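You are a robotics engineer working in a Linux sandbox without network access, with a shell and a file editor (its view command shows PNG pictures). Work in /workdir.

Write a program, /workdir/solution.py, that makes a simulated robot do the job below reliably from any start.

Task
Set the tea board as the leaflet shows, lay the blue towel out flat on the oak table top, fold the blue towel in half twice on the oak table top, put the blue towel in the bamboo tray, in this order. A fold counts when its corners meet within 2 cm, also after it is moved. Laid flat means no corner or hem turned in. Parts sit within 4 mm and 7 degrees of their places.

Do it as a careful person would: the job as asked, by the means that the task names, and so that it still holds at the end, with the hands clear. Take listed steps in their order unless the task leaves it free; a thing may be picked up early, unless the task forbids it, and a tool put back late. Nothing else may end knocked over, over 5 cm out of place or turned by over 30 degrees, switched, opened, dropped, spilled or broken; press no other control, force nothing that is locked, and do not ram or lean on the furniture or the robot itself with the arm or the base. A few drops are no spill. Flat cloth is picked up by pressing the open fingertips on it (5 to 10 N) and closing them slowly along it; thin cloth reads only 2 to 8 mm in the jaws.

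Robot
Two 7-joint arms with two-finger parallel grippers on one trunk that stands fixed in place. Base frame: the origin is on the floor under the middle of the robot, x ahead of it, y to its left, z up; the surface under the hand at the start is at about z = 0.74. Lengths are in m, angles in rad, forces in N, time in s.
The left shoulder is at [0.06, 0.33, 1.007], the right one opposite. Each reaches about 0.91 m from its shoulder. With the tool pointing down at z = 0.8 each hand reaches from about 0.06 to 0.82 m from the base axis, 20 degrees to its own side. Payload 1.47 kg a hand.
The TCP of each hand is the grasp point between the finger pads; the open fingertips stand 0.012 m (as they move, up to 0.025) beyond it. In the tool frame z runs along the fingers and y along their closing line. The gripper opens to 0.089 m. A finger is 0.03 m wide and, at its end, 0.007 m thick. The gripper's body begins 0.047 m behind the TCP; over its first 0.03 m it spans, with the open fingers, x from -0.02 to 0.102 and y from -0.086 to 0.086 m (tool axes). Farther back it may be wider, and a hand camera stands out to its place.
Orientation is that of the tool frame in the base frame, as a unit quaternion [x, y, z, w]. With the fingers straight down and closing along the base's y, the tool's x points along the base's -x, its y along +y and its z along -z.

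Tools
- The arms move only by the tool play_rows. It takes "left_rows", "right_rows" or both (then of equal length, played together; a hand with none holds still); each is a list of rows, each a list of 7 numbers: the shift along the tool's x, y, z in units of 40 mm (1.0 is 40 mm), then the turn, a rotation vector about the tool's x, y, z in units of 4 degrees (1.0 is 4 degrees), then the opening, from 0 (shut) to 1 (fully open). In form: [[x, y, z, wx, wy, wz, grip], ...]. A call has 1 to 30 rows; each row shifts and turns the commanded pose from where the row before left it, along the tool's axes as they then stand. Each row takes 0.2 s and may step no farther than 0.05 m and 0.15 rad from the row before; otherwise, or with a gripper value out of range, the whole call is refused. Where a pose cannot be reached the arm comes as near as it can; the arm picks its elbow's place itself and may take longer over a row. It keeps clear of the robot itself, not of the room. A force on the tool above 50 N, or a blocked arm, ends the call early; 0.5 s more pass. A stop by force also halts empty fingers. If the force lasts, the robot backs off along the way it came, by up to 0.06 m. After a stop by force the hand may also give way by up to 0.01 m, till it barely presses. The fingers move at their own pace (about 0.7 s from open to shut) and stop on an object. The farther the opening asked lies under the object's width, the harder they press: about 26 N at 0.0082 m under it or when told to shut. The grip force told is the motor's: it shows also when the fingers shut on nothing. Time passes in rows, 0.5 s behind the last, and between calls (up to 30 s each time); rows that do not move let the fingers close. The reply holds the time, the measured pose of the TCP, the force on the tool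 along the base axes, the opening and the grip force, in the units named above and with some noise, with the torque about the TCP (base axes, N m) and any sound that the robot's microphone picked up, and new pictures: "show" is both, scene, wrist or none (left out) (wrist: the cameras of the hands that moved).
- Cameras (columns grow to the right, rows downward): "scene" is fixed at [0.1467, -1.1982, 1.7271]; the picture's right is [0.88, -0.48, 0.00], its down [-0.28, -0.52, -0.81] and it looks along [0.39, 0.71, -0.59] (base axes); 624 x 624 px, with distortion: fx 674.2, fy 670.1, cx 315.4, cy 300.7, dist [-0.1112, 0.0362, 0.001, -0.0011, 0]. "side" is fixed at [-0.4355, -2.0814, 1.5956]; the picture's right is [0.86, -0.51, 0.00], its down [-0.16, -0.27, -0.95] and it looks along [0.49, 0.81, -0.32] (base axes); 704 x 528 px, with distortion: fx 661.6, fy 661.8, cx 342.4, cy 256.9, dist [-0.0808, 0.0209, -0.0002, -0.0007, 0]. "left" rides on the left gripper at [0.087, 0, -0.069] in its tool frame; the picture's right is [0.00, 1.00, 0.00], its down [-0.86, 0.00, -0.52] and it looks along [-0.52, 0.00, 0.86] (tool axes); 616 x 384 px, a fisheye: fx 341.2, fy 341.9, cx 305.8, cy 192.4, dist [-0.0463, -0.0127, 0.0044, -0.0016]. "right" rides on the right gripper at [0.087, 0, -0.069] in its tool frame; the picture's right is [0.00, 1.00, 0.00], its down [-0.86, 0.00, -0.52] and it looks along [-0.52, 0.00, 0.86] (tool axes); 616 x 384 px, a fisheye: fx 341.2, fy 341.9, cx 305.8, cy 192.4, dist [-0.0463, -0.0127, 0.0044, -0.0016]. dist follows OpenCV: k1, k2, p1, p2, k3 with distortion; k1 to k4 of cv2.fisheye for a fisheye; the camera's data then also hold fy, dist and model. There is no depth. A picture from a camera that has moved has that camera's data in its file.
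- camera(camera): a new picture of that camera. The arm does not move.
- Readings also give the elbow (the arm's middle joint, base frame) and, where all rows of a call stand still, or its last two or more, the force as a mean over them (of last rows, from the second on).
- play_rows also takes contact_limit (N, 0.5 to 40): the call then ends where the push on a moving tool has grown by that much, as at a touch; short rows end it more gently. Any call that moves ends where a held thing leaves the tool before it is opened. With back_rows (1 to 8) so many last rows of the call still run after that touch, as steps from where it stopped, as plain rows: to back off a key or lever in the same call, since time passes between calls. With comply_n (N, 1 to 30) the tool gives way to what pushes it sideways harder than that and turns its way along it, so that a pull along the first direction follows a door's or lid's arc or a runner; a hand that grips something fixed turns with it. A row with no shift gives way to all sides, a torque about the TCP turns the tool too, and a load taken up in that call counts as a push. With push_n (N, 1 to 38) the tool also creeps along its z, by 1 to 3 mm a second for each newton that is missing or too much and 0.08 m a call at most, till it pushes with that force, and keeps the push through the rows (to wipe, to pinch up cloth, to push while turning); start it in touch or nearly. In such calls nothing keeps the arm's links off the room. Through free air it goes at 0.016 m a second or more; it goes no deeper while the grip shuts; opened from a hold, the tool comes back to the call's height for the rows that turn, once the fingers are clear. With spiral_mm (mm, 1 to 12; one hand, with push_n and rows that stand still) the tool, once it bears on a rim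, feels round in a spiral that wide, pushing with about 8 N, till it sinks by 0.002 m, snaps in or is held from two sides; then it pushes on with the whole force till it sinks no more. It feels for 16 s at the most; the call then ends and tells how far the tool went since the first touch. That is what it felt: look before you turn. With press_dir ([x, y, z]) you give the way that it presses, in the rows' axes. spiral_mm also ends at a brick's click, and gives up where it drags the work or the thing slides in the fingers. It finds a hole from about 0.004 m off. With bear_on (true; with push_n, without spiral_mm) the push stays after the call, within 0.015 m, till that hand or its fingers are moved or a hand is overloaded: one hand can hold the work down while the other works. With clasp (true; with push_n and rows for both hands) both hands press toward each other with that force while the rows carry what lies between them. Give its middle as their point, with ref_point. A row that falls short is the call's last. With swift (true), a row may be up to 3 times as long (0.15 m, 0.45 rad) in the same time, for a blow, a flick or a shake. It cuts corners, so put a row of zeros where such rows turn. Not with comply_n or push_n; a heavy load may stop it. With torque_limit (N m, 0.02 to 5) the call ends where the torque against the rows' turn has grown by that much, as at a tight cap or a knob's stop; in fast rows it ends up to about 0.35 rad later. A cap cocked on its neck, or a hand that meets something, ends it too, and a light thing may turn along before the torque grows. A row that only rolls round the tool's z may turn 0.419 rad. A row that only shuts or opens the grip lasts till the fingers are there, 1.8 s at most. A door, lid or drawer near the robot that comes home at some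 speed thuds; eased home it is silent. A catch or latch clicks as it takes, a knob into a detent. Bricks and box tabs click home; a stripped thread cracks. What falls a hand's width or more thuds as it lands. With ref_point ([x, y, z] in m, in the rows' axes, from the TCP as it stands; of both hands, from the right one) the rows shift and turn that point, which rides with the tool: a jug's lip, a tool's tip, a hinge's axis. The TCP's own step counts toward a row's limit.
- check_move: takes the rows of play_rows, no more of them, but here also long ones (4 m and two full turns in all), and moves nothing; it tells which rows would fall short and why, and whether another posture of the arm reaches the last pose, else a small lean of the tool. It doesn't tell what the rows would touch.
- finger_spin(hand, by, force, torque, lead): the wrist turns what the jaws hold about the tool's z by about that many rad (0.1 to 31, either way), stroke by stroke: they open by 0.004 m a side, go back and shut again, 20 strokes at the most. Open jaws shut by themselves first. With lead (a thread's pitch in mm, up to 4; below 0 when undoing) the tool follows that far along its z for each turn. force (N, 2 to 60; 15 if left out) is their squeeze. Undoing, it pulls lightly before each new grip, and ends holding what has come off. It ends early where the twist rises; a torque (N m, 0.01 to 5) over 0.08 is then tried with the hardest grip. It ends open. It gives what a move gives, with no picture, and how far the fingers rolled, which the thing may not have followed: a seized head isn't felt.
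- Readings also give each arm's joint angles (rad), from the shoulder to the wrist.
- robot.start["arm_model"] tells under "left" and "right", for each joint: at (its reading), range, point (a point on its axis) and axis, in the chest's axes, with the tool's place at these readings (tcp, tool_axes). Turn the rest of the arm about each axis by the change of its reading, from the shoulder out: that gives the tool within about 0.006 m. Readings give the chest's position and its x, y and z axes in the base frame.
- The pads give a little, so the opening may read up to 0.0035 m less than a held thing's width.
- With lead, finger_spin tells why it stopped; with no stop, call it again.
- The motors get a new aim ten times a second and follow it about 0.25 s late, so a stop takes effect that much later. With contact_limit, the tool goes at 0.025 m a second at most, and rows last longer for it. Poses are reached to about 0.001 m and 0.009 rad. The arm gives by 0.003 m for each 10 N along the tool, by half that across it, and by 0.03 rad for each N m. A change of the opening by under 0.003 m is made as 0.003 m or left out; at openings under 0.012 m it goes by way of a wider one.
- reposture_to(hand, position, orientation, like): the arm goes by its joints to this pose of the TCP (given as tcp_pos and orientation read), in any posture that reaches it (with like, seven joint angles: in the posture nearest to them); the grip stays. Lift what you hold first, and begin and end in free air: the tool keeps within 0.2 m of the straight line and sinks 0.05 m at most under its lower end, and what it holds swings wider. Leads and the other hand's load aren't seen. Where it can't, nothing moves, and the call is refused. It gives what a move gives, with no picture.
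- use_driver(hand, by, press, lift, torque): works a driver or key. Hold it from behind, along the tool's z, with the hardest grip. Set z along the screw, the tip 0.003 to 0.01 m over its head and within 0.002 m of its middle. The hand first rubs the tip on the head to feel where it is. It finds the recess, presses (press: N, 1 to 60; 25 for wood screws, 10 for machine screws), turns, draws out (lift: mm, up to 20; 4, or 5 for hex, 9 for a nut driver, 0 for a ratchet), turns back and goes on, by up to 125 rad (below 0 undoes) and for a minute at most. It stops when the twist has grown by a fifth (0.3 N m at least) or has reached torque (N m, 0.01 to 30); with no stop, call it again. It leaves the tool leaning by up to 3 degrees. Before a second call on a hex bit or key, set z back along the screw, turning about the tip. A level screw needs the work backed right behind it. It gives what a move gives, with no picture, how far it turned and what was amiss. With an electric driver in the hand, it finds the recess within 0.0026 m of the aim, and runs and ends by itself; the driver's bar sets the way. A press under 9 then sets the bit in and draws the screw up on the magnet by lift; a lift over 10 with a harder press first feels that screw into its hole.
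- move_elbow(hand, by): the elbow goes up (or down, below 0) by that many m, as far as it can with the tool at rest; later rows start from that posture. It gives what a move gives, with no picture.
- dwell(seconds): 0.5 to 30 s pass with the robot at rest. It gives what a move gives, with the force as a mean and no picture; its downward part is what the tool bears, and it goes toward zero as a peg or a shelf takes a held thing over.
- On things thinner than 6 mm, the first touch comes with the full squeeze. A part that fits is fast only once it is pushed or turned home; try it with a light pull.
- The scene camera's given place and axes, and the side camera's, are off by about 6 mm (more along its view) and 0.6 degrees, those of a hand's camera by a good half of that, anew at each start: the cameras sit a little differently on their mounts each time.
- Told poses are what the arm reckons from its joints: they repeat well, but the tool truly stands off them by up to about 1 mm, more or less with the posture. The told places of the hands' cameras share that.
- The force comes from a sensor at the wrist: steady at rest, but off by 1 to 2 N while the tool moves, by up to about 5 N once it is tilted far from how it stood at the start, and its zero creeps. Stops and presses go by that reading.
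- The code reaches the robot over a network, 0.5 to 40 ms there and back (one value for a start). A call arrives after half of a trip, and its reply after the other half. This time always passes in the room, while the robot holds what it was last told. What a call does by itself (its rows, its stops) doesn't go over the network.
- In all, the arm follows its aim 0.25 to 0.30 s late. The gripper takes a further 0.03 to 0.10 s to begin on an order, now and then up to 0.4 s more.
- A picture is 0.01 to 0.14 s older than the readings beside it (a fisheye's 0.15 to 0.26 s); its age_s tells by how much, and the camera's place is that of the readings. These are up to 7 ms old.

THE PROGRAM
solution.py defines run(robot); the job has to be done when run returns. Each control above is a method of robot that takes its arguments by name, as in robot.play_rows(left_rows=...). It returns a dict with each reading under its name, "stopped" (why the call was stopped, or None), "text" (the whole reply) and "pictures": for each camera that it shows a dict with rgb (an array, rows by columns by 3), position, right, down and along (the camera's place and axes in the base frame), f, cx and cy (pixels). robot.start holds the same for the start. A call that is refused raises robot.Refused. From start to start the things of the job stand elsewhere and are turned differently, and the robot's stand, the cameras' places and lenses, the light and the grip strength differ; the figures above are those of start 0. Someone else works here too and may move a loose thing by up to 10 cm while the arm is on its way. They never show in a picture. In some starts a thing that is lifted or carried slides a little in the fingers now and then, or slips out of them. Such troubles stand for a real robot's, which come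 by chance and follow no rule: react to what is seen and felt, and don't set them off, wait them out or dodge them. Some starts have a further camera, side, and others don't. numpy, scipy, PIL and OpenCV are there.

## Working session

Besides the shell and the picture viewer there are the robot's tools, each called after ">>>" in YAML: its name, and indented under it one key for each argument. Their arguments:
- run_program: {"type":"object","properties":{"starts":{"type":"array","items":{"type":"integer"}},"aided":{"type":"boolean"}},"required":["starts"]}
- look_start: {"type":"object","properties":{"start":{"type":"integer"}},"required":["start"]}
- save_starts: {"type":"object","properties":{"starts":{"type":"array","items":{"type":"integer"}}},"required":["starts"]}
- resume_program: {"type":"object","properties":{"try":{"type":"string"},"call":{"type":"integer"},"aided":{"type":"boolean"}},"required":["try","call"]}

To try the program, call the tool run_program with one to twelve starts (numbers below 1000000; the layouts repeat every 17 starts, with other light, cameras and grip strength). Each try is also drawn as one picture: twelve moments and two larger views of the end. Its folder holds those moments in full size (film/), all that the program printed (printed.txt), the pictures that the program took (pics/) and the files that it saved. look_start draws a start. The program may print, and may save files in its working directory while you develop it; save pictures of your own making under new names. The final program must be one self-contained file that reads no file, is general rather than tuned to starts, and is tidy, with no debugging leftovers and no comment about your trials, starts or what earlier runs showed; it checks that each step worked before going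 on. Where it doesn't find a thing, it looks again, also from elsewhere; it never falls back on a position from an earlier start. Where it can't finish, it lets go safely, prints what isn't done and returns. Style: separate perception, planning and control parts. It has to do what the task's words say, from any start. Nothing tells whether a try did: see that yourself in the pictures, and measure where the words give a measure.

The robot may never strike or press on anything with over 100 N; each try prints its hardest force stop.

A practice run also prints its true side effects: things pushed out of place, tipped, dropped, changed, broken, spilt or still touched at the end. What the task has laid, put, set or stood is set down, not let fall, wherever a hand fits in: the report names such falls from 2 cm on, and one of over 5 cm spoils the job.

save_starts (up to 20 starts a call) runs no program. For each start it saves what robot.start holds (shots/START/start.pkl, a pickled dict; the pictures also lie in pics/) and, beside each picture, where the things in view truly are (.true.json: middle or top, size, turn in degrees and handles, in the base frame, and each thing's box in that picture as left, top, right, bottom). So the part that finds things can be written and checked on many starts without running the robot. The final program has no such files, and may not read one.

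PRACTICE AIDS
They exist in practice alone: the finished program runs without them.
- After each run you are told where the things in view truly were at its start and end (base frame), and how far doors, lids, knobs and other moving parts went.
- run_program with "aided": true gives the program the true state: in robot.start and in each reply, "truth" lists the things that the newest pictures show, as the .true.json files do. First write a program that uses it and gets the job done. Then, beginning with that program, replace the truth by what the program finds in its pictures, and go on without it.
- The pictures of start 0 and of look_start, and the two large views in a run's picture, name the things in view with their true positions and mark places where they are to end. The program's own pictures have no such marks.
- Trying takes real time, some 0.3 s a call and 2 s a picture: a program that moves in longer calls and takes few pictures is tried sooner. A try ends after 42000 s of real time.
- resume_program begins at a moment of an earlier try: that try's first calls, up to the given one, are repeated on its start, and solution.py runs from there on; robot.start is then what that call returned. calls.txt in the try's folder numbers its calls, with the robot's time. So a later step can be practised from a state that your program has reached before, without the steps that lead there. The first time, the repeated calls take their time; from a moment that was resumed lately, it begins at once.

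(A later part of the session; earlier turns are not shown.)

View /tmp/a.png

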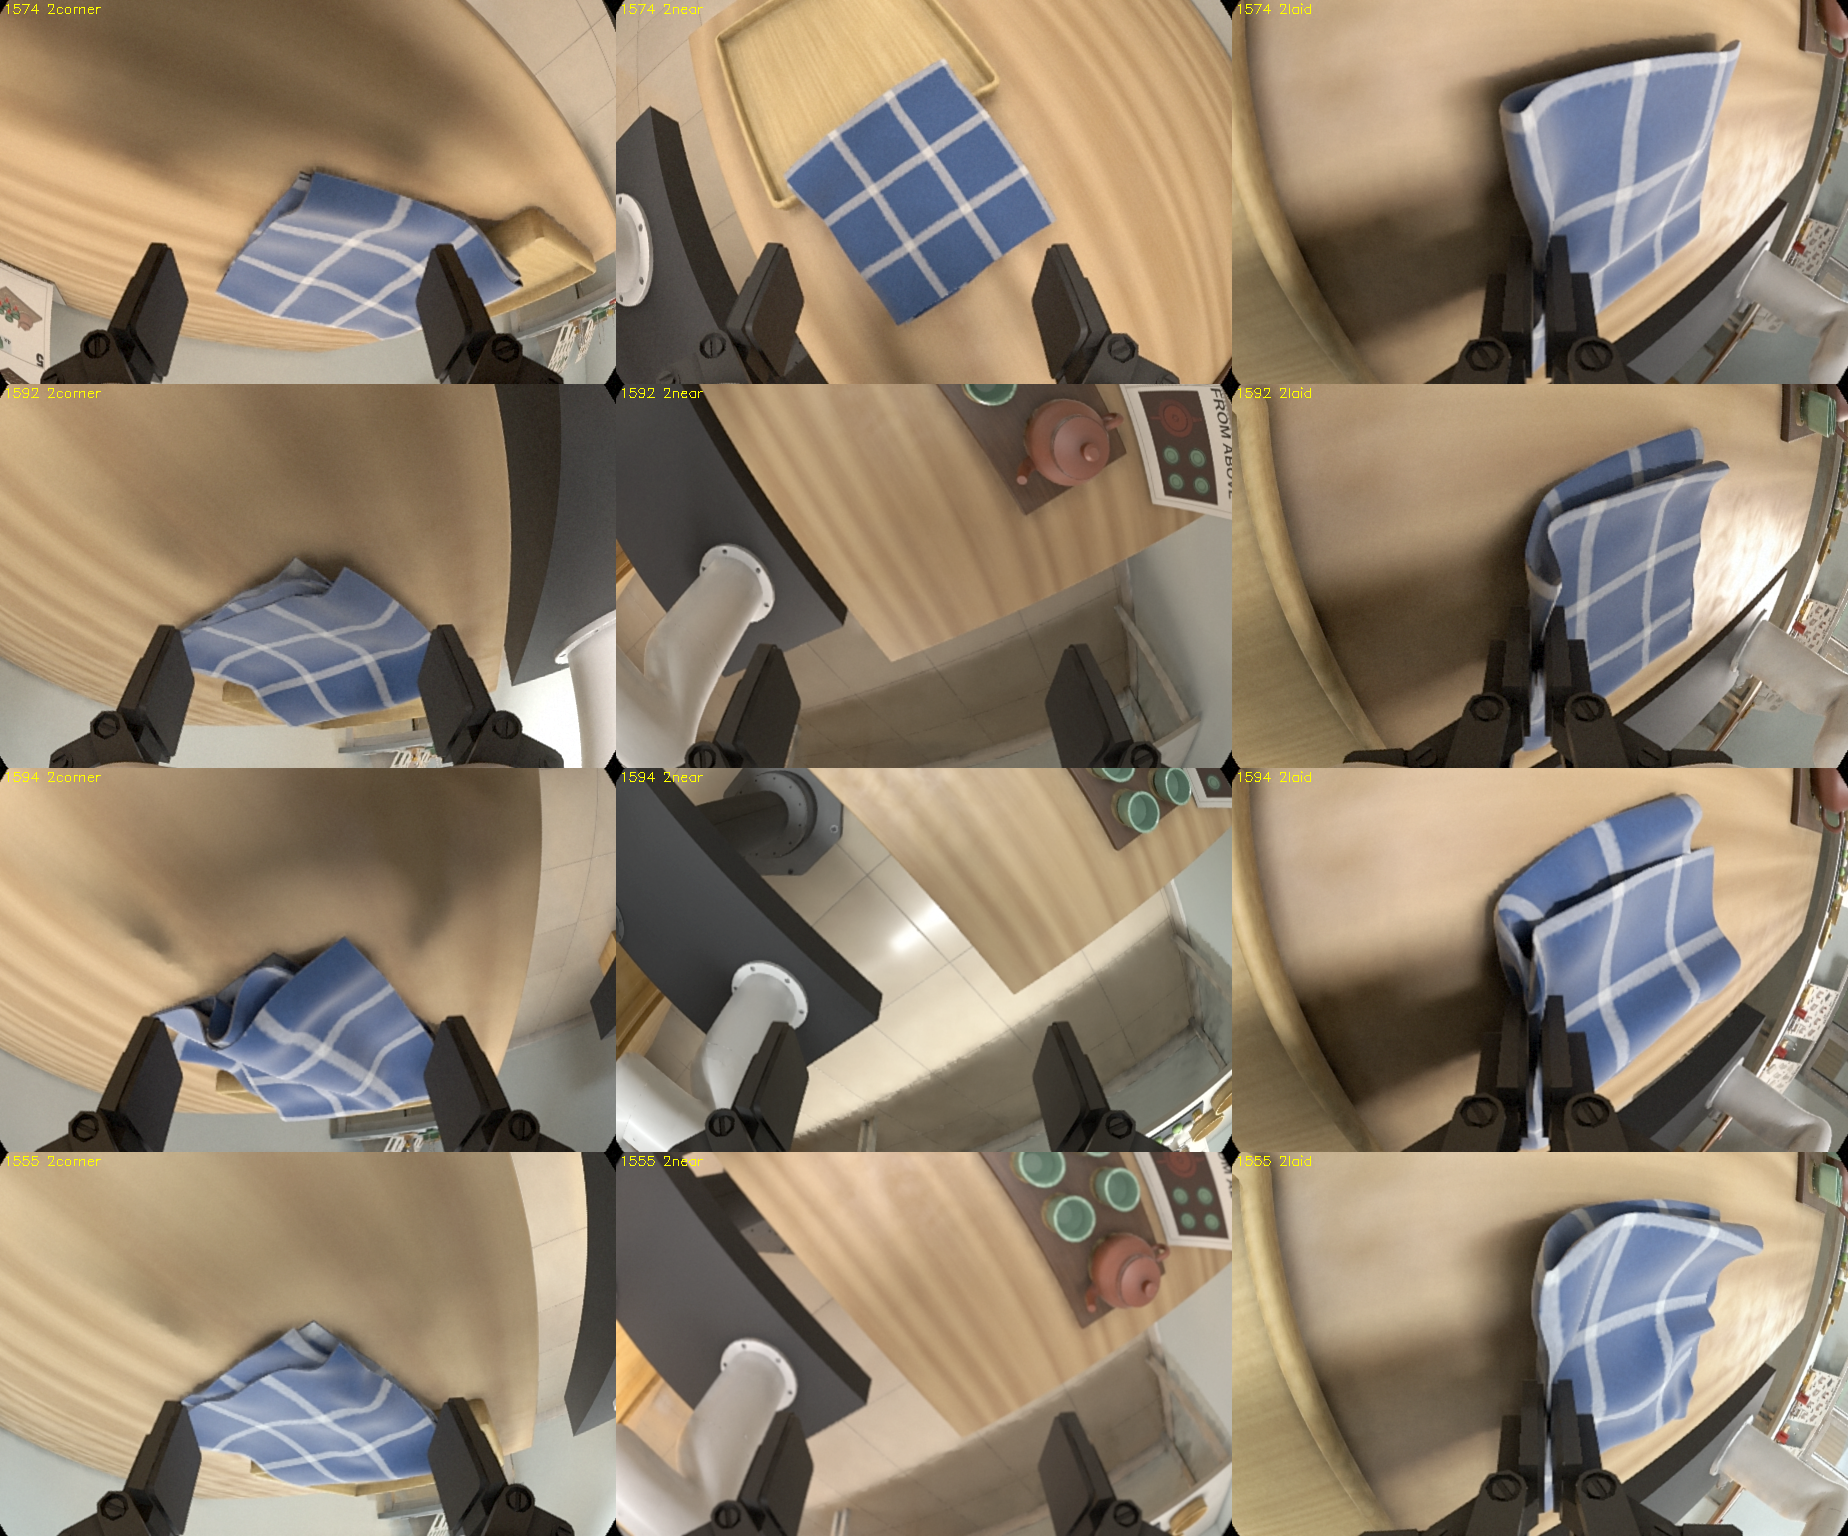

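```bash
cd /workdir; python3 dev/f2.py 028 029 030 031 032 033 | sort -k4,4 | cut -c1-200 | awk '{print}' | sed 's/  */ /g'
```

```text
032 1327 2.8 0123 (-39 3) ( -9 -2) hung (-19 2 15) ( 19 18 0) ( 9 -2 3) ( -9 -18 18) end (-31 16 1) ( 23 -5 1) ( 6 -4 4) ( -6 4 4) 57.9
032 1475 7.7 0312 ( -4 2) ( -5 -1) hung ( 7 10 0) ( -7 6 15) ( 11 -6 0) (-14 -18 17) end ( 4 -4 3) ( -4 24 13) ( 8 -10 12) (-13 4 10) 36.1
032 1481 4.0 0321 ( -2 0) ( 10 5) hung (-15 11 7) ( -2 12 9) ( 2 -31 4) ( 10 -11 0) end ( -6 2 1) (-12 22 2) ( 6 -6 13) ( 18 -2 19) 41.3
032 1422 7.9 1023 ( 18 2) ( -4 -7) hung ( 24 17 0) (-24 -14 27) ( 16 14 0) (-16 -30 24) end ( 24 -6 1) (-44 27 12) ( 12 -6 1) (-12 6 4) 75.5
032 1309 7.6 2301 ( 7 8) ( -3 11) hung (-46 0 12) ( 46 100 0) ( 74 0 5) (-47 -30 13) end (-50 0 1) ( 50 0 1) (100 -102 11) (-58 3 3) 189.9
032 1327 6.9 3012 ( -4 -1) ( -5 -2) hung ( 1 21 3) ( 1 8 0) ( -1 -8 1) ( -9 -18 7) end ( -4 10 1) ( 4 0 7) ( 4 -2 9) ( -4 0 8) 16.0
032 1388 6.5 3012 ( 3 -8) ( -3 0) hung ( 2 14 14) ( -2 0 1) ( 26 -10 0) ( -4 0 19) end ( 2 22 10) ( -2 -2 1) ( 18 -6 10) ( -6 2 7) 33.1
032 1404 2.4 3012 ( -3 -10) ( -1 -4) hung ( -9 14 33) ( 9 22 0) ( 39 -22 4) (-12 -14 32) end (-32 42 20) ( 12 -20 1) ( 42 -8 9) (-12 8 15) 90.0
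032 1442 2.9 3012 ( -5 -2) ( -5 -2) hung ( 14 24 0) ( 14 5 1) (-14 -5 7) (-16 -8 13) end ( 8 46 8) ( 36 -17 1) ( -8 4 1) (-30 -4 1) 69.3
033 1587 6.8 3012 ( -1 -13) ( -6 -2) hung (-16 7 26) ( -9 12 8) ( 9 -7 0) ( 13 -16 9) end (-20 21 4) ( -6 -1 1) ( 6 -3 14) ( 14 1 11) 39.2
033 1592 7.9 3012 ( 8 -7) ( -3 -2) hung ( 19 16 10) ( 2 10 0) ( -2 -10 3) ( -2 -12 8) end ( 8 22 1) ( 2 -6 2) ( -2 -2 13) (-16 2 8) 32.0
033 1594 4.4 3012 ( -2 -9) ( -4 0) hung ( 0 8 13) ( 4 4 0) ( 0 -18 3) (-12 -4 11) end ( -9 20 3) ( 10 -2 1) ( 9 -4 8) (-18 2 1) 30.4
032 1365 7.4 3021 ( -3 -10) (-12 10) hung (-60 -7 30) ( 60 134 0) (-86 -17 38) ( 78 7 12) end (-93 38 12) ( 86 -24 1) (-86 24 3) ( 87 -68 14) 208.4
032 1504 2.1 3201 ( -1 -3) ( 6 10) hung ( 74 107 11) (-54 12 34) ( 54 -12 0) (-70 -44 41) end ( 52 12 1) (-52 -6 1) ( 88 -102 3) (-104 6 13) 220.5
028 519 3.6/3.6 0123 ( -5 9) ( -5 9) hung (-12 12 15) ( 18 4 0) ( 8 -4 1) ( -8 -14 18) end (-11 16 1) ( 19 -8 1) ( 8 -8 2) ( -8 8 6) 37.8
029 700 8.1/3.1 0123 (-13 -2) ( -3 1) hung ( -4 34 15) ( 3 10 0) ( -3 -10 5) ( 3 -20 15) end (-28 20 1) ( 8 -4 1) ( 0 -4 2) ( 0 4 4) 42.4
030 848 4.0/4.8 0312 ( 3 4) ( -4 -2) hung ( 6 10 0) ( 0 14 7) ( 0 -16 3) (-10 -10 6) end ( 1 0 3) ( -3 9 3) ( 2 -1 10) ( -1 0 11) 13.2
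028 408 6.0/3.6 2301 ( -3 -3) ( -7 17) hung ( -4 16 5) ( 0 8 1) ( 0 -8 0) ( 4 -16 5) end (-10 14 2) ( 0 2 1) ( 0 -2 2) ( 2 -2 4) 18.7
028 426 7.6/9.7 2301 ( -2 1) ( -3 9) hung (-38 14 22) ( 92 110 0) ( 38 -14 5) (-40 -14 38) end (-39 -10 1) ( 95 22 1) ( 39 -102 5) (-48 10 2) 143.5
028 556 5.9/4.5 2301 ( -1 4) ( -2 3) hung ( 0 13 4) ( 0 5 4) ( 8 -5 0) ( -2 -32 3) end ( -8 10 1) ( -2 1 1) ( 2 -1 1) ( 2 -1 7) 16.7
028 593 6.5/4.1 2301 (-21 14) ( -6 2) hung (-10 12 3) ( 14 8 10) ( 1 -10 0) ( -1 -8 3) end (-11 7 2) ( 16 6 1) ( 1 -8 5) ( -1 -6 6) 27.0
029 646 7.5/6.5 2301 ( -2 6) ( -3 2) hung (-10 8 15) ( -8 13 8) ( 14 -8 0) ( 8 -15 12) end (-24 22 4) ( -2 2 1) ( 4 -4 2) ( 2 -2 2) 38.3
030 833 6.5/4.0 2301 ( -3 1) ( -7 4) hung ( 0 18 6) ( 3 8 4) ( 0 -8 0) ( -6 -26 8) end (-10 10 1) ( 0 0 1) ( 2 -4 3) ( 0 0 6) 19.3
030 851 7.5/4.4 2301 (-15 2) ( -4 7) hung (-10 20 14) ( 11 10 9) ( 6 -10 0) ( -6 -20 13) end (-25 11 2) ( -1 10 1) ( 6 -18 4) ( 1 -10 7) 42.5
030 869 7.3/3.8 2301 ( -8 -2) ( -2 4) hung ( -2 22 14) ( 7 12 5) ( 2 -12 0) ( -2 -13 7) end ( -7 10 1) ( 0 2 1) ( 0 -2 2) ( 2 -2 4) 15.3
030 905 6.4/4.0 2301 ( -4 -2) ( 1 9) hung ( -2 23 10) ( 0 9 2) ( 0 -9 0) ( 6 -32 6) end (-12 8 1) ( 6 8 1) ( -2 -13 7) ( 2 -8 20) 29.0
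030 923 7.5/7.5 2301 ( -2 -1) ( 3 1) hung (-11 18 14) ( -1 13 3) ( 1 -13 0) ( 6 -21 5) end (-12 20 4) ( -2 3 1) ( 2 -4 5) ( 10 -3 7) 32.0
030 923 7.5/4.4 2310 ( -4 -1) ( -7 -3) hung ( 5 23 9) ( 4 4 0) ( -4 -11 16) (-11 -4 6) end ( -3 18 1) ( 6 -3 1) ( 3 3 6) ( -6 -5 7) 24.0
028 444 5.0/4.3 3012 ( -4 -2) ( -4 -3) hung ( -5 20 3) ( 5 10 0) ( 7 -10 4) ( -5 -14 6) end ( -2 7 5) ( 4 0 8) ( 2 -1 10) ( -2 0 11) 9.9
028 538 4.0/3.2 3012 ( -4 -2) ( -1 -3) hung ( 2 12 27) ( 8 10 0) ( -2 -10 30) (-12 -12 34) end ( 2 6 1) ( 8 -26 1) ( -2 -2 4) (-10 2 3) 33.3
030 887 3.5/3.5 3012 ( -5 -1) ( -4 -5) hung ( -4 16 24) ( -2 0 24) ( 26 0 0) ( 2 -18 22) end (-14 18 4) ( -8 6 5) ( 30 -15 3) ( 8 -6 3) 55.0
030 961 4.1/3.2 3012 ( 3 -1) ( -9 -3) hung ( 24 18 0) ( 0 24 3) ( 0 -18 5) ( -2 -18 5) end ( 53 20 1) (-15 4 1) ( 1 -4 4) ( -1 -9 4) 69.9
030 999 5.7/4.4 3012 ( 0 -6) ( -3 -2) hung ( 0 16 10) ( 0 6 0) ( 0 -14 0) (-12 -6 11) end ( 0 28 2) ( 0 2 1) ( 11 -6 10) ( -7 -2 5) 35.7
033 1548 6.3/3.9 3012 ( -1 -2) ( -1 3) hung ( 19 18 2) ( 5 18 0) ( -5 -20 7) ( -6 -18 10) end ( 1 10 1) ( 0 0 5) ( 0 -4 9) ( 0 0 10) 15.3
033 1555 6.4/2.8 3012 ( -3 -3) (-14 -12) hung ( -3 28 9) ( -5 6 1) ( 5 -6 0) ( 3 -16 13) end ( 14 20 1) ( -4 -6 1) ( 4 -8 1) ( -8 6 6) 31.6
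028 500 4.8/3.3 3021 ( -1 -12) (-20 14) hung ( 8 20 28) ( 0 12 0) ( -2 -12 31) ( 0 -12 34) end ( 24 24 1) ( 0 -28 1) ( -1 -2 21) ( 0 2 18) 57.3
028 444 4.0/3.3 3210 ( 0 -7) ( -9 4) hung ( 0 18 22) ( 0 4 0) ( 0 -4 3) (-14 -4 20) end ( 12 34 1) ( 2 -8 3) ( -2 -10 4) (-16 8 1) 46.3
033 1532 4.8/5.2/5.2 1032 (-10 -8) (-15 -17) hung ( -8 2 12) ( 0 5 0) ( 8 -2 21) ( 0 -29 15) end (-12 6 7) ( 0 -12 1) ( 14 4 4) ( 0 -4 15) 27.2
033 1571 5.7/6.7/6.7 1230 ( -2 -1) ( -2 0) hung ( -4 12 7) ( -1 8 0) ( 1 -8 7) ( 14 -44 11) end (-11 12 1) ( -1 -2 1) ( 1 0 3) ( 2 0 20) 26.0
033 1530 8.7/10.3/10.3 2301 ( -1 -1) ( 4 6) hung (-62 -10 42) ( 64 104 0) ( 48 10 2) (-48 -32 25) end (-75 14 2) ( 75 4 1) (132 -108 9) (-79 -4 2) 240.4
028 574 8.4/10.7 3012 ( -3 -4) ( -5 -7) hung (-52 14 35) ( 52 88 0) ( 68 -14 0) (-64 -18 50) end (-51 2 3) ( 51 -2 1) ( 78 -70 6) (-67 16 1) 168.2
033 1535 6.3/5.0/5.0 3012 ( -1 -3) ( -3 0) hung ( 22 16 2) ( -6 12 0) ( 0 -12 3) ( 0 -24 15) end ( 18 10 1) ( 0 -4 1) ( 0 -4 3) ( -2 4 10) 23.4
033 1574 3.6/4.0/4.0 3012 ( -1 -5) ( -4 -7) hung ( 18 1 5) ( -2 8 1) ( 2 -1 0) (-12 -9 11) end ( 10 20 1) ( 0 -2 1) ( 0 -2 3) ( -8 2 4) 25.6
```

```bash
cd /workdir; grep -n "TRAY_" parts/25_tray_sight.py | head -5; wc -l dev/rep.py; ls rep | head; sed -n 1,60p dev/rep.py | cut -c1-220
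```

```text
4:TRAY_HALF, TRAY_RIM, TRAY_FLOOR = 0.1, 0.022, 0.005
17:        return self.middle + TRAY_HALF * (outs + along), outs
21:        return np.max(abs(turned(np.asarray(points)[..., :2] - self.middle, -self.yaw)), -1) - TRAY_HALF
27:    (top, seen), (wall, seen_too) = (view.sample(at(points + toward * outs * by, z + TRAY_RIM)) for by in (0.0, 0.0055))
55:            lines = (abs(abs(patch @ out) - TRAY_HALF) < 0.6 * step) & (abs(patch @ left_of(out)) < TRAY_HALF)
rep.pywc: dev/rep.py: No such file or directory
sed: can't read dev/rep.py: No such file or directory
```

```bash
cd /workdir; cat parts/10_geometry.py parts/50_control.py parts/60_station.py; sed -n 1,75p parts/40_plan.py
```

```text
# ---------------------------------------------------------------- geometry

TOOL_DOWN = np.diag([-1.0, 1.0, -1.0])
CAMERA_IN_TOOL = np.array([0.087, 0.0, -0.069])
CAMERA_TILT = 0.543                 # between the hand camera's axis and the fingers
CAMERA_AXES = np.array([[0.0, 1.0, 0.0], [-math.cos(CAMERA_TILT), 0.0, -math.sin(CAMERA_TILT)],
                        [-math.sin(CAMERA_TILT), 0.0, math.cos(CAMERA_TILT)]])      # right, down, along
MAX_OPENING = 0.089
SHOULDER = {"left": np.array([0.06, 0.33, 1.007]), "right": np.array([0.06, -0.33, 1.007])}
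OTHER = {"left": "right", "right": "left"}
UP = np.array([0.0, 0.0, 1.0])


def norm(v):
    return float(np.linalg.norm(v))


def unit(v):
    return np.asarray(v, float) / max(norm(v), 1e-9)


def heading(angle):
    return np.array([math.cos(angle), math.sin(angle)])


def angle_of(v):
    return math.atan2(v[1], v[0])


def left_of(v):
    return np.array([-v[1], v[0]])


def wrap(angle, period=2 * math.pi):
    return (angle + period / 2) % period - period / 2


def turned(points, angle):
    c, s = math.cos(angle), math.sin(angle)
    return np.asarray(points, float) @ np.array([[c, s], [-s, c]])


def at(xy, z):
    """Points of the plane, lifted to the height z."""
    xy = np.asarray(xy, float)[..., :2]
    return np.concatenate([xy, np.broadcast_to(z, xy.shape[:-1])[..., None]], -1)


@dataclass
class Pose:
    """A tool pose. With no lean the fingers point down; yaw is not wrapped.

    At yaw 0 the jaws close along y and the camera is on the robot's side.
    lean is the way that the fingers swing out, its length the angle.
    """
    p: np.ndarray
    yaw: float
    lean: np.ndarray = field(default_factory=lambda: np.zeros(2))

    @property
    def axes(self):
        swing = Rotation.from_rotvec([self.lean[1], -self.lean[0], 0.0])
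        return (swing * Rotation.from_euler("z", self.yaw)).as_matrix() @ TOOL_DOWN

    @staticmethod
    def from_axes(p, axes, yaw_near):
        lean = unit(axes[:2, 2]) * math.acos(np.clip(-axes[2, 2], -1, 1))
        twist = Pose(p, 0.0, lean).axes.T @ axes
        yaw = -math.atan2(twist[1, 0], twist[0, 0])
        return Pose(np.array(p, float), yaw_near + wrap(yaw - yaw_near), lean)

    def toward(self, other, t):
        return Pose(self.p + t * (other.p - self.p), self.yaw + t * (other.yaw - self.yaw),
                    self.lean + t * (other.lean - self.lean))

    def at_height(self, z):
        return replace(self, p=at(self.p, z))

    def shifted(self, by):
        return replace(self, p=self.p + by)


def finger_reach(opening):
    """How far the fingertips stand beyond the TCP; they swing out as they close."""
    return float(np.interp(opening, [0.0, 0.03, 0.05, 0.07, MAX_OPENING], [0.025, 0.0248, 0.0228, 0.0185, 0.012]))


# ---------------------------------------------------------------- control

class Arms:
    """Turns poses into rows, and keeps the newest readings."""

    ROW_TIME = 0.2
    ROW_TURN = 0.145

    def __init__(self, robot):
        self.robot = robot
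        self.reading = robot.start
        self.yaw = {"left": 0.0, "right": 0.0}
        self.grip = {hand: min(1.0, self.opening(hand) / MAX_OPENING) for hand in self.yaw}

    def pose(self, hand):
        axes = Rotation.from_quat(self.reading[hand + "_orientation"]).as_matrix()
        return Pose.from_axes(self.reading[hand + "_tcp_pos"], axes, self.yaw[hand])

    def opening(self, hand):
        return self.reading[hand + "_opening"]

    def force(self, hand):
        return np.array(self.reading[hand + "_force"])

    def move(self, paths, speed=0.22, openings=None, rest=0, **options):
        """Takes the hands through their waypoints together; True if nothing stopped them."""
        tracks = {hand: [self.pose(hand)] for hand in paths}
        for goals in zip(*paths.values()):
            legs = [(tracks[hand][-1], goal) for hand, goal in zip(paths, goals)]
            count = max(self._rows_needed(a, b, speed) for a, b in legs)
            for hand, (a, b) in zip(paths, legs):
                tracks[hand] += [a.toward(b, (i + 1) / count) for i in range(count)]
        for hand, width in (openings or {}).items():
            self.grip[hand] = float(np.clip(width / MAX_OPENING, 0, 1))
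        tracks = {hand: track + track[-1:] * rest for hand, track in tracks.items()}
        grips = {hand: [self.grip[hand]] * (len(track) - 1) for hand, track in tracks.items()}
        return self.play(tracks, grips, **options)

    def go(self, hand, *waypoints, opening=None, **options):
        openings = None if opening is None else {hand: opening}
        return self.move({hand: waypoints}, openings=openings, **options)

    def jaws(self, openings, rows=1, before=0, after=0, shifts=None, **options):
        """Changes the openings evenly over some rows, while the hands rest or move by their shifts."""
        tracks, grips = {}, {}
        for hand, width in openings.items():
            first, last = self.grip[hand], float(np.clip(width / MAX_OPENING, 0, 1))
            shares = np.clip(np.arange(-before, rows + after + 1) / rows, 0, 1)
            grips[hand] = [float(np.clip(first + share * (last - first), 0, 1)) for share in shares[1:]]
            tracks[hand] = [self.pose(hand).shifted(share * (shifts[hand] if shifts else 0.0)) for share in shares]
            self.grip[hand] = last
        return self.play(tracks, grips, **options)

    def play(self, tracks, grips, **options):
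        """Plays tracks of poses. Where an arm falls short, it tries again with its elbow raised."""
        done, total, setbacks = 0, len(next(iter(grips.values()))), 0
        while done < total:
            end = min(done + 30, total)
            rows = {hand + "_rows": [self._row(a, b, grip) for a, b, grip in
                                     zip(track[done:end], track[done + 1:], grips[hand][done:])]
                    for hand, track in tracks.items()}
            unhindered = self._call(self.robot.play_rows, **rows, **options)
            reached = {hand: self._follow(hand, track, done, end) for hand, track in tracks.items()}
            if not unhindered:
                return False
            short = [hand for hand in tracks if hand + " hand out of reach" in self.reading["text"]]
            if short:
                setbacks += 1
                if setbacks > 2:
                    return False
                for hand in short:
                    self.raise_elbow(hand, 0.0)
                end = min(min(reached.values()), total - 1)
                if not self._rejoin({hand: track[end] for hand, track in tracks.items()}):
                    return False
            done = end
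        return True

    def raise_elbow(self, hand, leeway=0.13):
        """Turning the hand makes the elbow drift sideways and down; this brings it back."""
        if abs(self.elbow_outward(hand)) > leeway:
            self._call(self.robot.move_elbow, hand=hand, by=0.25)

    def elbow_outward(self, hand):
        """How far the elbow is beside the line from the shoulder to the wrist, away from the trunk."""
        pose = self.pose(hand)
        wrist = pose.p - 0.247 * pose.axes[:, 2] - SHOULDER[hand]
        elbow = np.array(self.reading[hand + "_elbow"]) - SHOULDER[hand]
        return math.copysign(1, SHOULDER[hand][1]) * elbow[:2] @ left_of(unit(wrist[:2]))

    def wound_up(self, hand):
        return max(abs(angle) for angle in self.reading[hand + "_joint angles"][0:5:2]) > 2.2

    def reposture(self, hand, pose, swing=0.0):
        """Goes to a pose in free air by the joints, into an easy posture."""
        arrived = self._call(self.robot.reposture_to, hand=hand, position=pose.p.tolist(),
                             orientation=Rotation.from_matrix(pose.axes).as_quat().tolist(), like=easy_posture(hand, pose, swing))
        if arrived:
            self.yaw[hand] = pose.yaw
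        return arrived

    def _call(self, control, **arguments):
        """True if a call ran to its end. One that is refused may have been broken off, so the readings are renewed."""
        try:
            self.reading = control(**arguments)
        except self.robot.Refused:
            self.reading = self.robot.dwell(seconds=0.5)
            return False
        return not self.reading["stopped"]

    def _follow(self, hand, track, first, last):
        """The index of the pose that the hand has come to; it also tells the yaw's whole turns."""
        here = self.pose(hand)
        index = min(range(last, first - 1, -1),
                    key=lambda i: norm(track[i].p - here.p) + 0.1 * abs(wrap(track[i].yaw - here.yaw)))
        self.yaw[hand] = track[index].yaw
        return index

    def _rejoin(self, poses):
        rows = {}
        for hand, goal in poses.items():
            steps = [self.pose(hand).toward(goal, t) for t in np.linspace(0, 1, 5)]
            rows[hand + "_rows"] = [self._row(a, b, self.grip[hand]) for a, b in zip(steps, steps[1:])]
        return self._call(self.robot.play_rows, **rows) and "out of reach" not in self.reading["text"]

    def _rows_needed(self, a, b, speed):
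        turn = abs(b.yaw - a.yaw) + norm(b.lean - a.lean)
        return max(1, math.ceil(norm(b.p - a.p) / (speed * self.ROW_TIME) - 0.02), math.ceil(turn / self.ROW_TURN))

    @staticmethod
    def _row(a, b, grip):
        shift = a.axes.T @ (b.p - a.p) / 0.04
        turn = Rotation.from_matrix(a.axes.T @ b.axes).as_rotvec() / math.radians(4)
        return [float(v) for v in (*shift, *turn, grip)]


# ---------------------------------------------------------------- the robot at its table

class Unfinished(Exception):
    """A step that could not be done."""


class Station:
    """The arms, their cameras and what is known of the table."""

    TRAVEL = 0.2            # height over the table at which an empty hand is above everything

    def __init__(self, robot):
        self.robot = robot
        self.arms = Arms(robot)
        self.mounts = {"left": np.zeros(6), "right": np.zeros(6)}
        self.z = 0.74
        self.table = TableMap()

    def view(self, hand):
        picture = self.robot.camera(camera=hand)["pictures"][hand]
        return View(picture, self.arms.pose(hand), self.arms.opening(hand), self.mounts[hand])

    def travel(self, poses, openings=None, rest=0, ceiling=None):
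        """Moves empty hands to poses, by way of a height that clears the things on the table."""
        level = self.z + (ceiling or self.TRAVEL)
        for hand in filter(self.arms.wound_up, poses):
            self.unwind(hand)
        for _ in range(2):
            starts = {hand: self.arms.pose(hand) for hand in poses}
            far = any(norm((pose.p - starts[hand].p)[:2]) > 0.02 or abs(pose.yaw - starts[hand].yaw) > 0.2
                      for hand, pose in poses.items())
            stops = [stop for stop in (starts, poses) if far and min(pose.p[2] for pose in stop.values()) < level - 0.005]
            ways = {hand: [stop[hand].at_height(max(level, stop[hand].p[2])) for stop in stops] + [pose]
                    for hand, pose in poses.items()}
            ways = {hand: [within_reach(hand, pose) for pose in way] for hand, way in ways.items()}
            if self.arms.move(ways, speed=0.24, openings=openings, rest=rest):
                for hand in poses:
                    self.arms.raise_elbow(hand)
                return True
            for hand in poses:
                self.unwind(hand)
        return False

    def unwind(self, hand):
        """Draws an empty hand back into free air and gives its arm an easy posture there."""
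        here, home = self.arms.pose(hand), self.home(hand)
        level, out = max(here.p[2], self.z + self.TRAVEL), (here.p - SHOULDER[hand])[:2]
        if not self.arms.go(hand, within_reach(hand, here.at_height(level))) and norm(out) < 0.36:
            roomier = Pose(at(SHOULDER[hand][:2] + 0.36 * unit(out), self.arms.pose(hand).p[2] + 0.02), home.yaw)
            if self.arms.go(hand, roomier, speed=0.025, contact_limit=4):
                self.arms.go(hand, roomier.at_height(level))
        self.arms.go(hand, replace(self.arms.pose(hand), p=(here.p + home.p) / 2).at_height(home.p[2]))
        self.arms.reposture(hand, home)

    def swing_elbow_out(self, hand):
        """Close to its shoulder, a hand only gets down to the table with the elbow away from the trunk."""
        here = self.arms.pose(hand)
        if norm((here.p - SHOULDER[hand])[:2]) < NEAREST and self.arms.elbow_outward(hand) < 0.02:
            high = here.at_height(self.z + self.TRAVEL)
            if self.arms.go(hand, high) and self.arms.reposture(hand, high, swing=0.45):
                self.arms.go(hand, here, rest=2)

    def home(self, hand, aside=0.0):
        place = np.array([0.36, SHOULDER[hand][1] + math.copysign(aside, SHOULDER[hand][1]), self.z + 0.3])
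        return Pose(place, allowed_yaw(hand, place, self.arms.pose(hand).yaw))

    def look_from(self, hand, pose, opening=None, ceiling=None):
        self.travel({hand: pose}, None if opening is None else {hand: opening}, rest=2, ceiling=ceiling)
        return self.view(hand)

# ---------------------------------------------------------------- planning: room for the hand

EASY_STRETCH, FULL_STRETCH = 0.6, 0.635


def body_points(thing):
    """Points on a part's outside."""
    kind, rim = thing.kind, spokes(20)
    if kind is POT:
        line = np.vstack([SPOUT_LINE + [0.004, 0.003], (HANDLE_LINE + [0.004, 0.003]) * [-1, 1]])
        levels = ((0.035, 0.012), (0.043, 0.025), (0.041, 0.042), (0.032, 0.064), (0.015, 0.064))
        extra = [at(line[:, :1] * heading(thing.spout), line[:, 1])]
    elif kind is LID:
        levels, extra = ((0.029, 0.009), (0.018, 0.015), (0.007, 0.032)), []
    else:
        levels = [(kind.radius, kind.height * share) for share in (0.4, 0.7, 1.0)] + [(0.012, kind.height)]
        extra = []
    return thing.foot + np.vstack([at(rim * radius, z) for radius, z in levels] + extra)


def board_points(board):
    local = plane_grid(-BOARD_SIZE / 2, BOARD_SIZE / 2 + 0.001, 0.01295).reshape(-1, 2)
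    rings = [board.point(seat + spokes(20) * outer, RING_TOP) for seat, _, outer in RINGS]
    return np.vstack([board.point(local)] + rings)


def hand_boxes(opening):
    """The hand as boxes (low and high corner) in the tool's frame, for its side toward +y."""
    tip, half = finger_reach(opening), opening / 2
    return np.array([[[-0.015, half, tip - 0.014], [0.015, half + 0.007, tip]],
                     [[-0.015, half, tip - 0.036], [0.015, half + 0.011, tip - 0.014]],
                     [[-0.018, half, -0.047], [0.018, half + 0.03, tip - 0.036]],
                     [[-0.02, 0.0, -0.08], [0.04, max(0.06, half + 0.042), -0.047]],
                     [[0.04, 0.0, -0.12], [0.112, 0.027, -0.047]],
                     [[-0.07, 0.0, -0.26], [0.06, 0.06, -0.08]]])


def hand_room(pose, opening, clutter):
    """The least distance between the hand and any of the points."""
    local = (clutter[np.linalg.norm(clutter[:, :2] - pose.p[:2], axis=1) < 0.22] - pose.p) @ pose.axes
    local[:, 1] = abs(local[:, 1])
    boxes = hand_boxes(opening)
    outside = np.maximum(boxes[:, 0] - local[:, None], local[:, None] - boxes[:, 1])
    gaps = np.linalg.norm(np.maximum(outside, 0), axis=-1) + np.minimum(outside.max(-1), 0)
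    return float(gaps.min(initial=0.1))


def yaw_range(hand, place):
    """The yaws that the last joint allows with some to spare, over a place."""
    bearing = angle_of(place[:2] - SHOULDER[hand][:2])
    return (bearing - 6.0, bearing - 0.2) if hand == "right" else (bearing + 0.2, bearing + 6.0)


def allowed_yaw(hand, place, wish):
    return float(np.clip(wish, *yaw_range(hand, place)))


def wrist_allows(hand, pose):
    """Leaning uses up some of the last joint's range."""
    low, high = yaw_range(hand, pose.p)
    return low <= pose.yaw - norm(pose.lean) and pose.yaw + norm(pose.lean) <= high


def easy_posture(hand, pose, swing=0.0):
    """Rough joint angles for a pose, with the elbow up or swung outward, and no joint near its end."""
    bearing, stretch = angle_of(pose.p[:2] - SHOULDER[hand][:2]), arm_stretch(hand, pose)
    mirror = 1 if hand == "right" else -1
    return [mirror * bearing + 0.7 * swing, 3.6 * stretch - 1.5, -swing, 3.6 - 3.7 * stretch, -swing, 1.2,
            float(np.clip(mirror * (bearing - pose.yaw) - math.pi + 0.6 * swing, -2.9, 2.9))]


def arm_stretch(hand, pose):
    """How far the wrist is from the shoulder; the arm is straight at about 0.65."""
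    along = pose.axes[:, 2]
```

```bash
cd /workdir; grep -l load_state dev/exp*.py; cat dev/exp17.py | head -40; cat dev/mock.py; ls runs/033_start1574/state; cat parts/20_view.py
```

```text
dev/exp10.py
dev/exp12.py
dev/exp14.py
dev/exp15.py
dev/exp16.py
dev/exp17.py
dev/exp8.py
dev/exp9.py
RUN = int(os.getcwd().split('/')[-1].split('_')[0]) if os.getcwd().split('/')[-1][:3].isdigit() else 0
def snap(st, hand, tag):
    st.view(hand); print('   SNAP', tag, sorted(_glob.glob('pics/*.png'))[-1], st.arms.opening(hand), towel_text(st.robot))
def spread_of(spy):
    C = np.array(spy.towel()['own_corners']); return np.linalg.norm(C[:, None] - C, axis=-1).max()
def trial(towel, spy, cloth, holds, hover, slant):
    st, H, A, z = towel.station, towel.hands, towel.arms, towel.z
    grasp, lay, first, wall = plan_second_fold(cloth, 0.0, towel.around, H.yaws(), towel.tray, holds, slant)
    hand = next(iter(grasp.holds)); print('PLAN', hand, grasp.yaws, grasp.turn, lay, wall)
    H.approach(first); H.pinch(first)
    print('shift', H.shift_grip(grasp, hover)); snap(st, hand, 'pinched')
    H.hang(lay, grasp.turn, 0.11); snap(st, hand, 'hung')
    H.lay_down(lay, 0.11); snap(st, hand, 'laid')
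    H.carry(wall.way_onto() + z * UP, leans=[wall.lean(FOLD_LEAN)] * 3, speed=0.08, rest=1); snap(st, hand, 'onrim')
    yaw = A.pose(hand).yaw
    H.let_go(lay.way); snap(st, hand, 'released')
    towel.place = wall.foot - 0.05 * heading(wall.way); cloth = towel.look(); snap(st, 'right', 'look')
    over = wall.scoop_pose(wall.way_under()[0] + z * UP, yaw, wall.SCOOP_OPENING)
    st.travel({hand: over, OTHER[hand]: st.home(OTHER[hand], H.ASIDE)}, {hand: wall.SCOOP_OPENING}, rest=1, ceiling=0.15); snap(st, hand, 'over')
    print('scoop', H.scoop(hand, wall)); snap(st, hand, 'shut')
    H.carry(wall.way_in() + z * UP, leans=[wall.lean(a) for a in (0.7, 0.6, 0.5)], speed=0.08, rest=1); snap(st, hand, 'in')
    H.let_go(lay.way); snap(st, hand, 'done')
    towel.place = towel.tray.middle; cloth = towel.look(); snap(st, 'right', 'look')
VARIANTS = [([(0.018, 0.062), (0.075, 0.05)], 0.006, 0.2)]
def run(robot):
    spy = Spy(robot)
    st, tea, towel = load_state('/workdir/runs/019_start167/state/62.pkl', spy); spy.cloth = True; watch(towel, spy)
    try:
        v = VARIANTS[(RUN - 27) % len(VARIANTS)]; print('VARIANT', v)
        trial(towel, spy, towel.look(), *v)
    except Exception as e:
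        print(traceback.format_exc()); builtins.print('FAILED', repr(e))
    print('real', time.time() - T0)
"""Kinematic stand-in for the robot with a drawn table; catches Python errors. usage: mock.py START [state]"""
import sys, os, pickle, json, shutil, numpy as np, cv2
from scipy.spatial.transform import Rotation
S = int(sys.argv[1]); d = f'/tmp/mock_start{S}'; shutil.rmtree(d, ignore_errors=True); os.makedirs(d + '/pics'); os.chdir(d)
G = {}; exec(compile(open('/workdir/solution.py').read(), 'solution.py', 'exec'), G)
sys.path.insert(0, '/workdir/dev')
import glob
truth = []
for f in glob.glob(f'/workdir/shots/{S}/pics/*.true.json'):
    for t in json.load(open(f))['things']:
        if not any(o['name'] == t['name'] and o.get('centre') == t.get('centre') for o in truth): truth.append(t)
tw = [t for t in truth if t['name'] == 'blue towel'][0]; cx, cy, _ = [t for t in truth if t['name'] == 'oak table top'][0]['top']
SHAPES = [[(0, .18), (-.1, -.05), (0, -.18), (.03, 0)], [(0, .18), (-.1, -.05), (0, -.18), (.1, -.05)], [(-.146, .146), (-.146, -.146), (.146, -.146), (.146, .146)]]
LAYS = []
_lay = G['ClothHands'].lay_down
def lay_down(self, lay, speed):
    assert len(LAYS) < 8
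    LAYS.append(lay); return _lay(self, lay, speed)
G['ClothHands'].lay_down = lay_down
class R:
    class Refused(Exception): pass
    def __init__(s):
        s.start = pickle.load(open(f'/workdir/shots/{S}/start.pkl', 'rb')); s.start['truth'] = truth; s.r = dict(s.start); s.n = 0; s.stage = -1; s.shut = False; s.next()
        s.r['stopped'] = None; s.r['text'] = ''
    def next(s):
        s.stage += 1 + (s.stage == 4); m = np.array([cx - .15, cy + .09])
        sq = np.array(SHAPES[2])
        if os.environ.get("STAGE") and s.stage == 0: s.stage = int(os.environ["STAGE"])
        if s.stage == 0: s.poly = m + np.array([(0, .12), (-.08, 0.04), (-.06, -.03), (0, -.08), (.06, -.03), (.08, .04)]); C = [m, m, m, s.poly[0]]
        elif s.stage == 1: s.poly = m + np.array([(0.0, .18), (-.1, -.08), (0, -.18), (.1, -.08)]) @ np.array([[.8, -.6], [.6, .8]]); C = [m, s.poly[2], m, s.poly[0]]
        elif s.stage == 2: s.poly = m + sq * [0.7, 1]; C = [s.poly[0], s.poly[1], m, m]
        elif s.stage == 3: s.poly = (LAYS[-1].middle + G['turned'](sq, LAYS[-1].way)) if LAYS else m + sq; C = s.poly
        elif s.stage in (4, 5): s.poly = LAYS[-1].middle + G['turned'](sq * [.5, 1], LAYS[-1].way) if s.stage == 4 else s.poly; C = s.poly[[0, 1, 1, 0]]
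        elif s.stage == 6: s.poly = LAYS[-1].middle + G['turned'](sq * .5 + [.05, 0], LAYS[-1].way); C = s.poly[[0] * 4]
        else: s.poly = np.array([cx - .185, cy + .35]) + sq * .5; C = s.poly[[0] * 4]
        tw['own_corners'] = [[*p, 0.741] for p in np.array(C).tolist()]; tw['lies_open'] = 1.0 if s.stage == 3 else 0.5
    def play_rows(s, left_rows=None, right_rows=None, **k):
        s.r = dict(s.r)
        assert not (left_rows and right_rows) or len(left_rows) == len(right_rows)
        was = s.shut
        for h, rows in (('left', left_rows), ('right', right_rows)):
            if not rows: continue
            assert 1 <= len(rows) <= 30
            p = np.array(s.r[h + '_tcp_pos']); M = Rotation.from_quat(s.r[h + '_orientation'])
            for r in rows:
                assert np.linalg.norm(r[:3]) * .04 <= .0501 and np.radians(np.linalg.norm(r[3:6]) * 4) <= .1501 and 0 <= r[6] <= 1, r
                p = p + M.apply(np.array(r[:3]) * .04); M = M * Rotation.from_rotvec(np.radians(np.array(r[3:6]) * 4))
                assert p[2] > 0.75, p
            s.r[h + '_tcp_pos'] = np.round(p, 4).tolist(); s.r[h + '_orientation'] = M.as_quat().tolist(); s.r[h + '_opening'] = max(0.002, rows[-1][6] * .089); s.r[h + '_elbow'] = (G['SHOULDER'][h] + [0, 0, .3]).tolist()
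            s.shut = rows[-1][6] == 0 and (s.shut or ('push_n' in k and rows[0][6] > 0) or (s.stage >= 5 and rows[0][6] > 0.3))
            st = G['arm_stretch'](h, G['Pose'].from_axes(p, M.as_matrix(), 0))
            if st > 0.64: print('STRETCH', h, p, st)
        if was and not s.shut: s.next()
        s.r['time'] += 0.5 + 0.2 * len(left_rows or right_rows)
        return s.r
    def reposture_to(s, hand, position, orientation, like=None):
        s.r = dict(s.r); s.r[hand + '_tcp_pos'] = position; s.r[hand + '_orientation'] = orientation; return s.r
    def move_elbow(s, **k): return s.r
    def dwell(s, **k): return s.r
    def check_move(s, **k): return {'text': 'every row is in reach'}
    def camera(s, camera):
        pic = dict(s.start['pictures'][camera]); pic['rgb'] = np.full((384, 616, 3), (180, 140, 90), np.uint8)
        v = G['View'](pic, G['Pose'].from_axes(s.r[camera + '_tcp_pos'], Rotation.from_quat(s.r[camera + '_orientation']).as_matrix(), 0), 0.089, np.zeros(6))
        pts = np.vstack([np.linspace(a, b, 20) for a, b in zip(s.poly, np.roll(s.poly, -1, 0))])
        cv2.fillPoly(pic['rgb'], [np.round(v.project(G['at'](pts, .742))).astype(np.int32)], (50, 75, 130))
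        s.n += 1; cv2.imwrite('pics/%03d_%s.png' % (s.n, camera), pic['rgb'][..., ::-1])
        return {'pictures': {camera: pic}, 'truth': truth}
def mock_tea(tea):
    b = [t for t in truth if t['name'] == 'tea board'][0]
    tea.board = B = G['Board'](G['at'](b['centre'][:2], 0.74), np.radians(b['yaw']))
    tea.placed = [G['Thing'](G['POT'], B.point(G['POT_SEAT']), 1, B.yaw + np.pi / 2)] + [G['Thing'](G['CUP'], B.point(c)) for c in G['CUP_SEATS']]
    M = G['MAP_GRID']; tea.station.table.top = (abs(M[..., 0] - cx) < .32) & (abs(M[..., 1] - cy) < .505)
    T = tea.station.table; T.add = lambda *a: None; T.top &= ~((M[..., 0] > cx + .12) & (M[..., 1] < cy)); T.seen[:] = True; T.oak, T.other = T.top * 1.0, ~T.top * 1.0
G['MOCK_TEA'] = mock_tea
G['find_tray'] = lambda *a: G['Tray'](np.array([cx - .185, cy + .35]), 0.0, 1.0)
G['fit_tray'] = lambda *a: G['Tray'](np.array([cx - .185, cy + .35]), 0.0, 1.0)
G['run'](R()); print(''.join(l[:170].split('open 0.')[0].split('open 1.')[0].rstrip() + '\n' for l in open('log.txt') if len(sys.argv) < 3 or l.startswith(('Trace', '  File', 'FOLD', 'STOW')) or 'Error' in l or (' hang' in l and 'lay' in l)))
125.pkl
144.pkl
151.pkl
170.pkl
196.pkl
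214.pkl
239.pkl
258.pkl

# ---------------------------------------------------------------- perception: pictures

class View:
    """One picture of a hand camera, with its lens model and colours relative to the oak."""

    def __init__(self, picture, pose, opening, mount):
        self.told_axes, self.told_place = CAMERA_AXES @ pose.axes.T, pose.p + pose.axes @ CAMERA_IN_TOOL
        self.focal = np.array([picture["f"], picture.get("fy", picture["f"])])
        self.middle = np.array([picture["cx"], picture["cy"]])
        self.lens = np.array(picture["dist"], float)
        self.remount(mount)
        self.rgb = np.asarray(picture["rgb"], np.float32)
        self.clear = self._clear_of_fingers(opening)
        logs = np.log(cv2.GaussianBlur(self.rgb, (0, 0), 0.6) + 6)
        tones = np.dstack([logs[..., 1], logs[..., 0] - logs[..., 1], logs[..., 1] - logs[..., 2]])
        self.tones = (tones - self._oak_tone(tones)).astype(np.float32)

    def remount(self, mount):
        """Corrects the told place by a shift and a turn along the camera's own axes."""
        self.place = self.told_place + mount[:3] @ self.told_axes
        self.axes = Rotation.from_rotvec(mount[3:]).as_matrix() @ self.told_axes

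    def project(self, points):
        return self._through_lens((np.asarray(points, float) - self.place) @ self.axes.T)

    def sample(self, points, image=None):
        """The tones (lightness, red over green, green over blue) at points, and which are in view."""
        pixels = self.project(points).astype(np.float32)
        shape = pixels.shape[:-1]
        grid = pixels.reshape(-1, shape[-1] if shape else 1, 2)
        image = self.tones if image is None else image
        values = cv2.remap(image, grid, None, cv2.INTER_LINEAR, borderMode=cv2.BORDER_REPLICATE)
        seen = cv2.remap(self.clear, grid, None, cv2.INTER_NEAREST)
        return values.reshape(shape + image.shape[2:]), seen.reshape(shape) > 0

    def slide_to(self, points, z):
        """Moves points along their lines of sight to the height z."""
        rays = np.asarray(points, float) - self.place
        return self.place + rays * ((z - self.place[2]) / rays[..., 2])[..., None]

    def _through_lens(self, q):
        r = np.maximum(np.hypot(q[..., 0], q[..., 1]), 1e-9)
        angle = np.minimum(np.arctan2(r, q[..., 2]), 1.4)
        bent = angle * np.polyval([*self.lens[3::-1], 1.0], angle * angle)
        return q[..., :2] * (bent / r)[..., None] * self.focal + self.middle

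    def _clear_of_fingers(self, opening):
        height, width = self.rgb.shape[:2]
        clear = np.zeros((height, width), np.uint8)
        clear[2:-2, 2:-2] = 1
        rows, columns = np.mgrid[:height, :width]
        clear[np.hypot(columns - self.middle[0], rows - self.middle[1]) > 335] = 0
        tip = finger_reach(opening)
        for side in (-1, 1):
            for thick, low, high in ((0.009, tip + 0.002, tip - 0.03), (0.013, tip - 0.012, tip - 0.04),
                                     (0.03, tip - 0.032, tip - 0.07)):
                corners = np.array(list(itertools.product(
                    (-0.017, 0.018), side * (opening / 2 + np.array([-0.002, thick])), (low, high))))
                pixels = self._through_lens((corners - CAMERA_IN_TOOL) @ CAMERA_AXES.T)
                cv2.fillConvexPoly(clear, cv2.convexHull(np.round(pixels).astype(np.int32)), 0)
        return clear

    def _oak_tone(self, tones):
        """The commonest strongly yellow-brown tone of the picture."""
        usable = tones[self.clear > 0][::7]
        warm = usable[(usable[:, 1] + usable[:, 2] > 0.3) & (usable[:, 2] > 0.5 * usable[:, 1])
                      & (usable[:, 1] > 0)]
        warm = warm if len(warm) > 100 else usable
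        warm = warm[warm[:, 0] >= np.percentile(warm[:, 0], 30)]
        return np.median(warm[warm[:, 2] >= np.percentile(warm[:, 2], 30)], axis=0)
```

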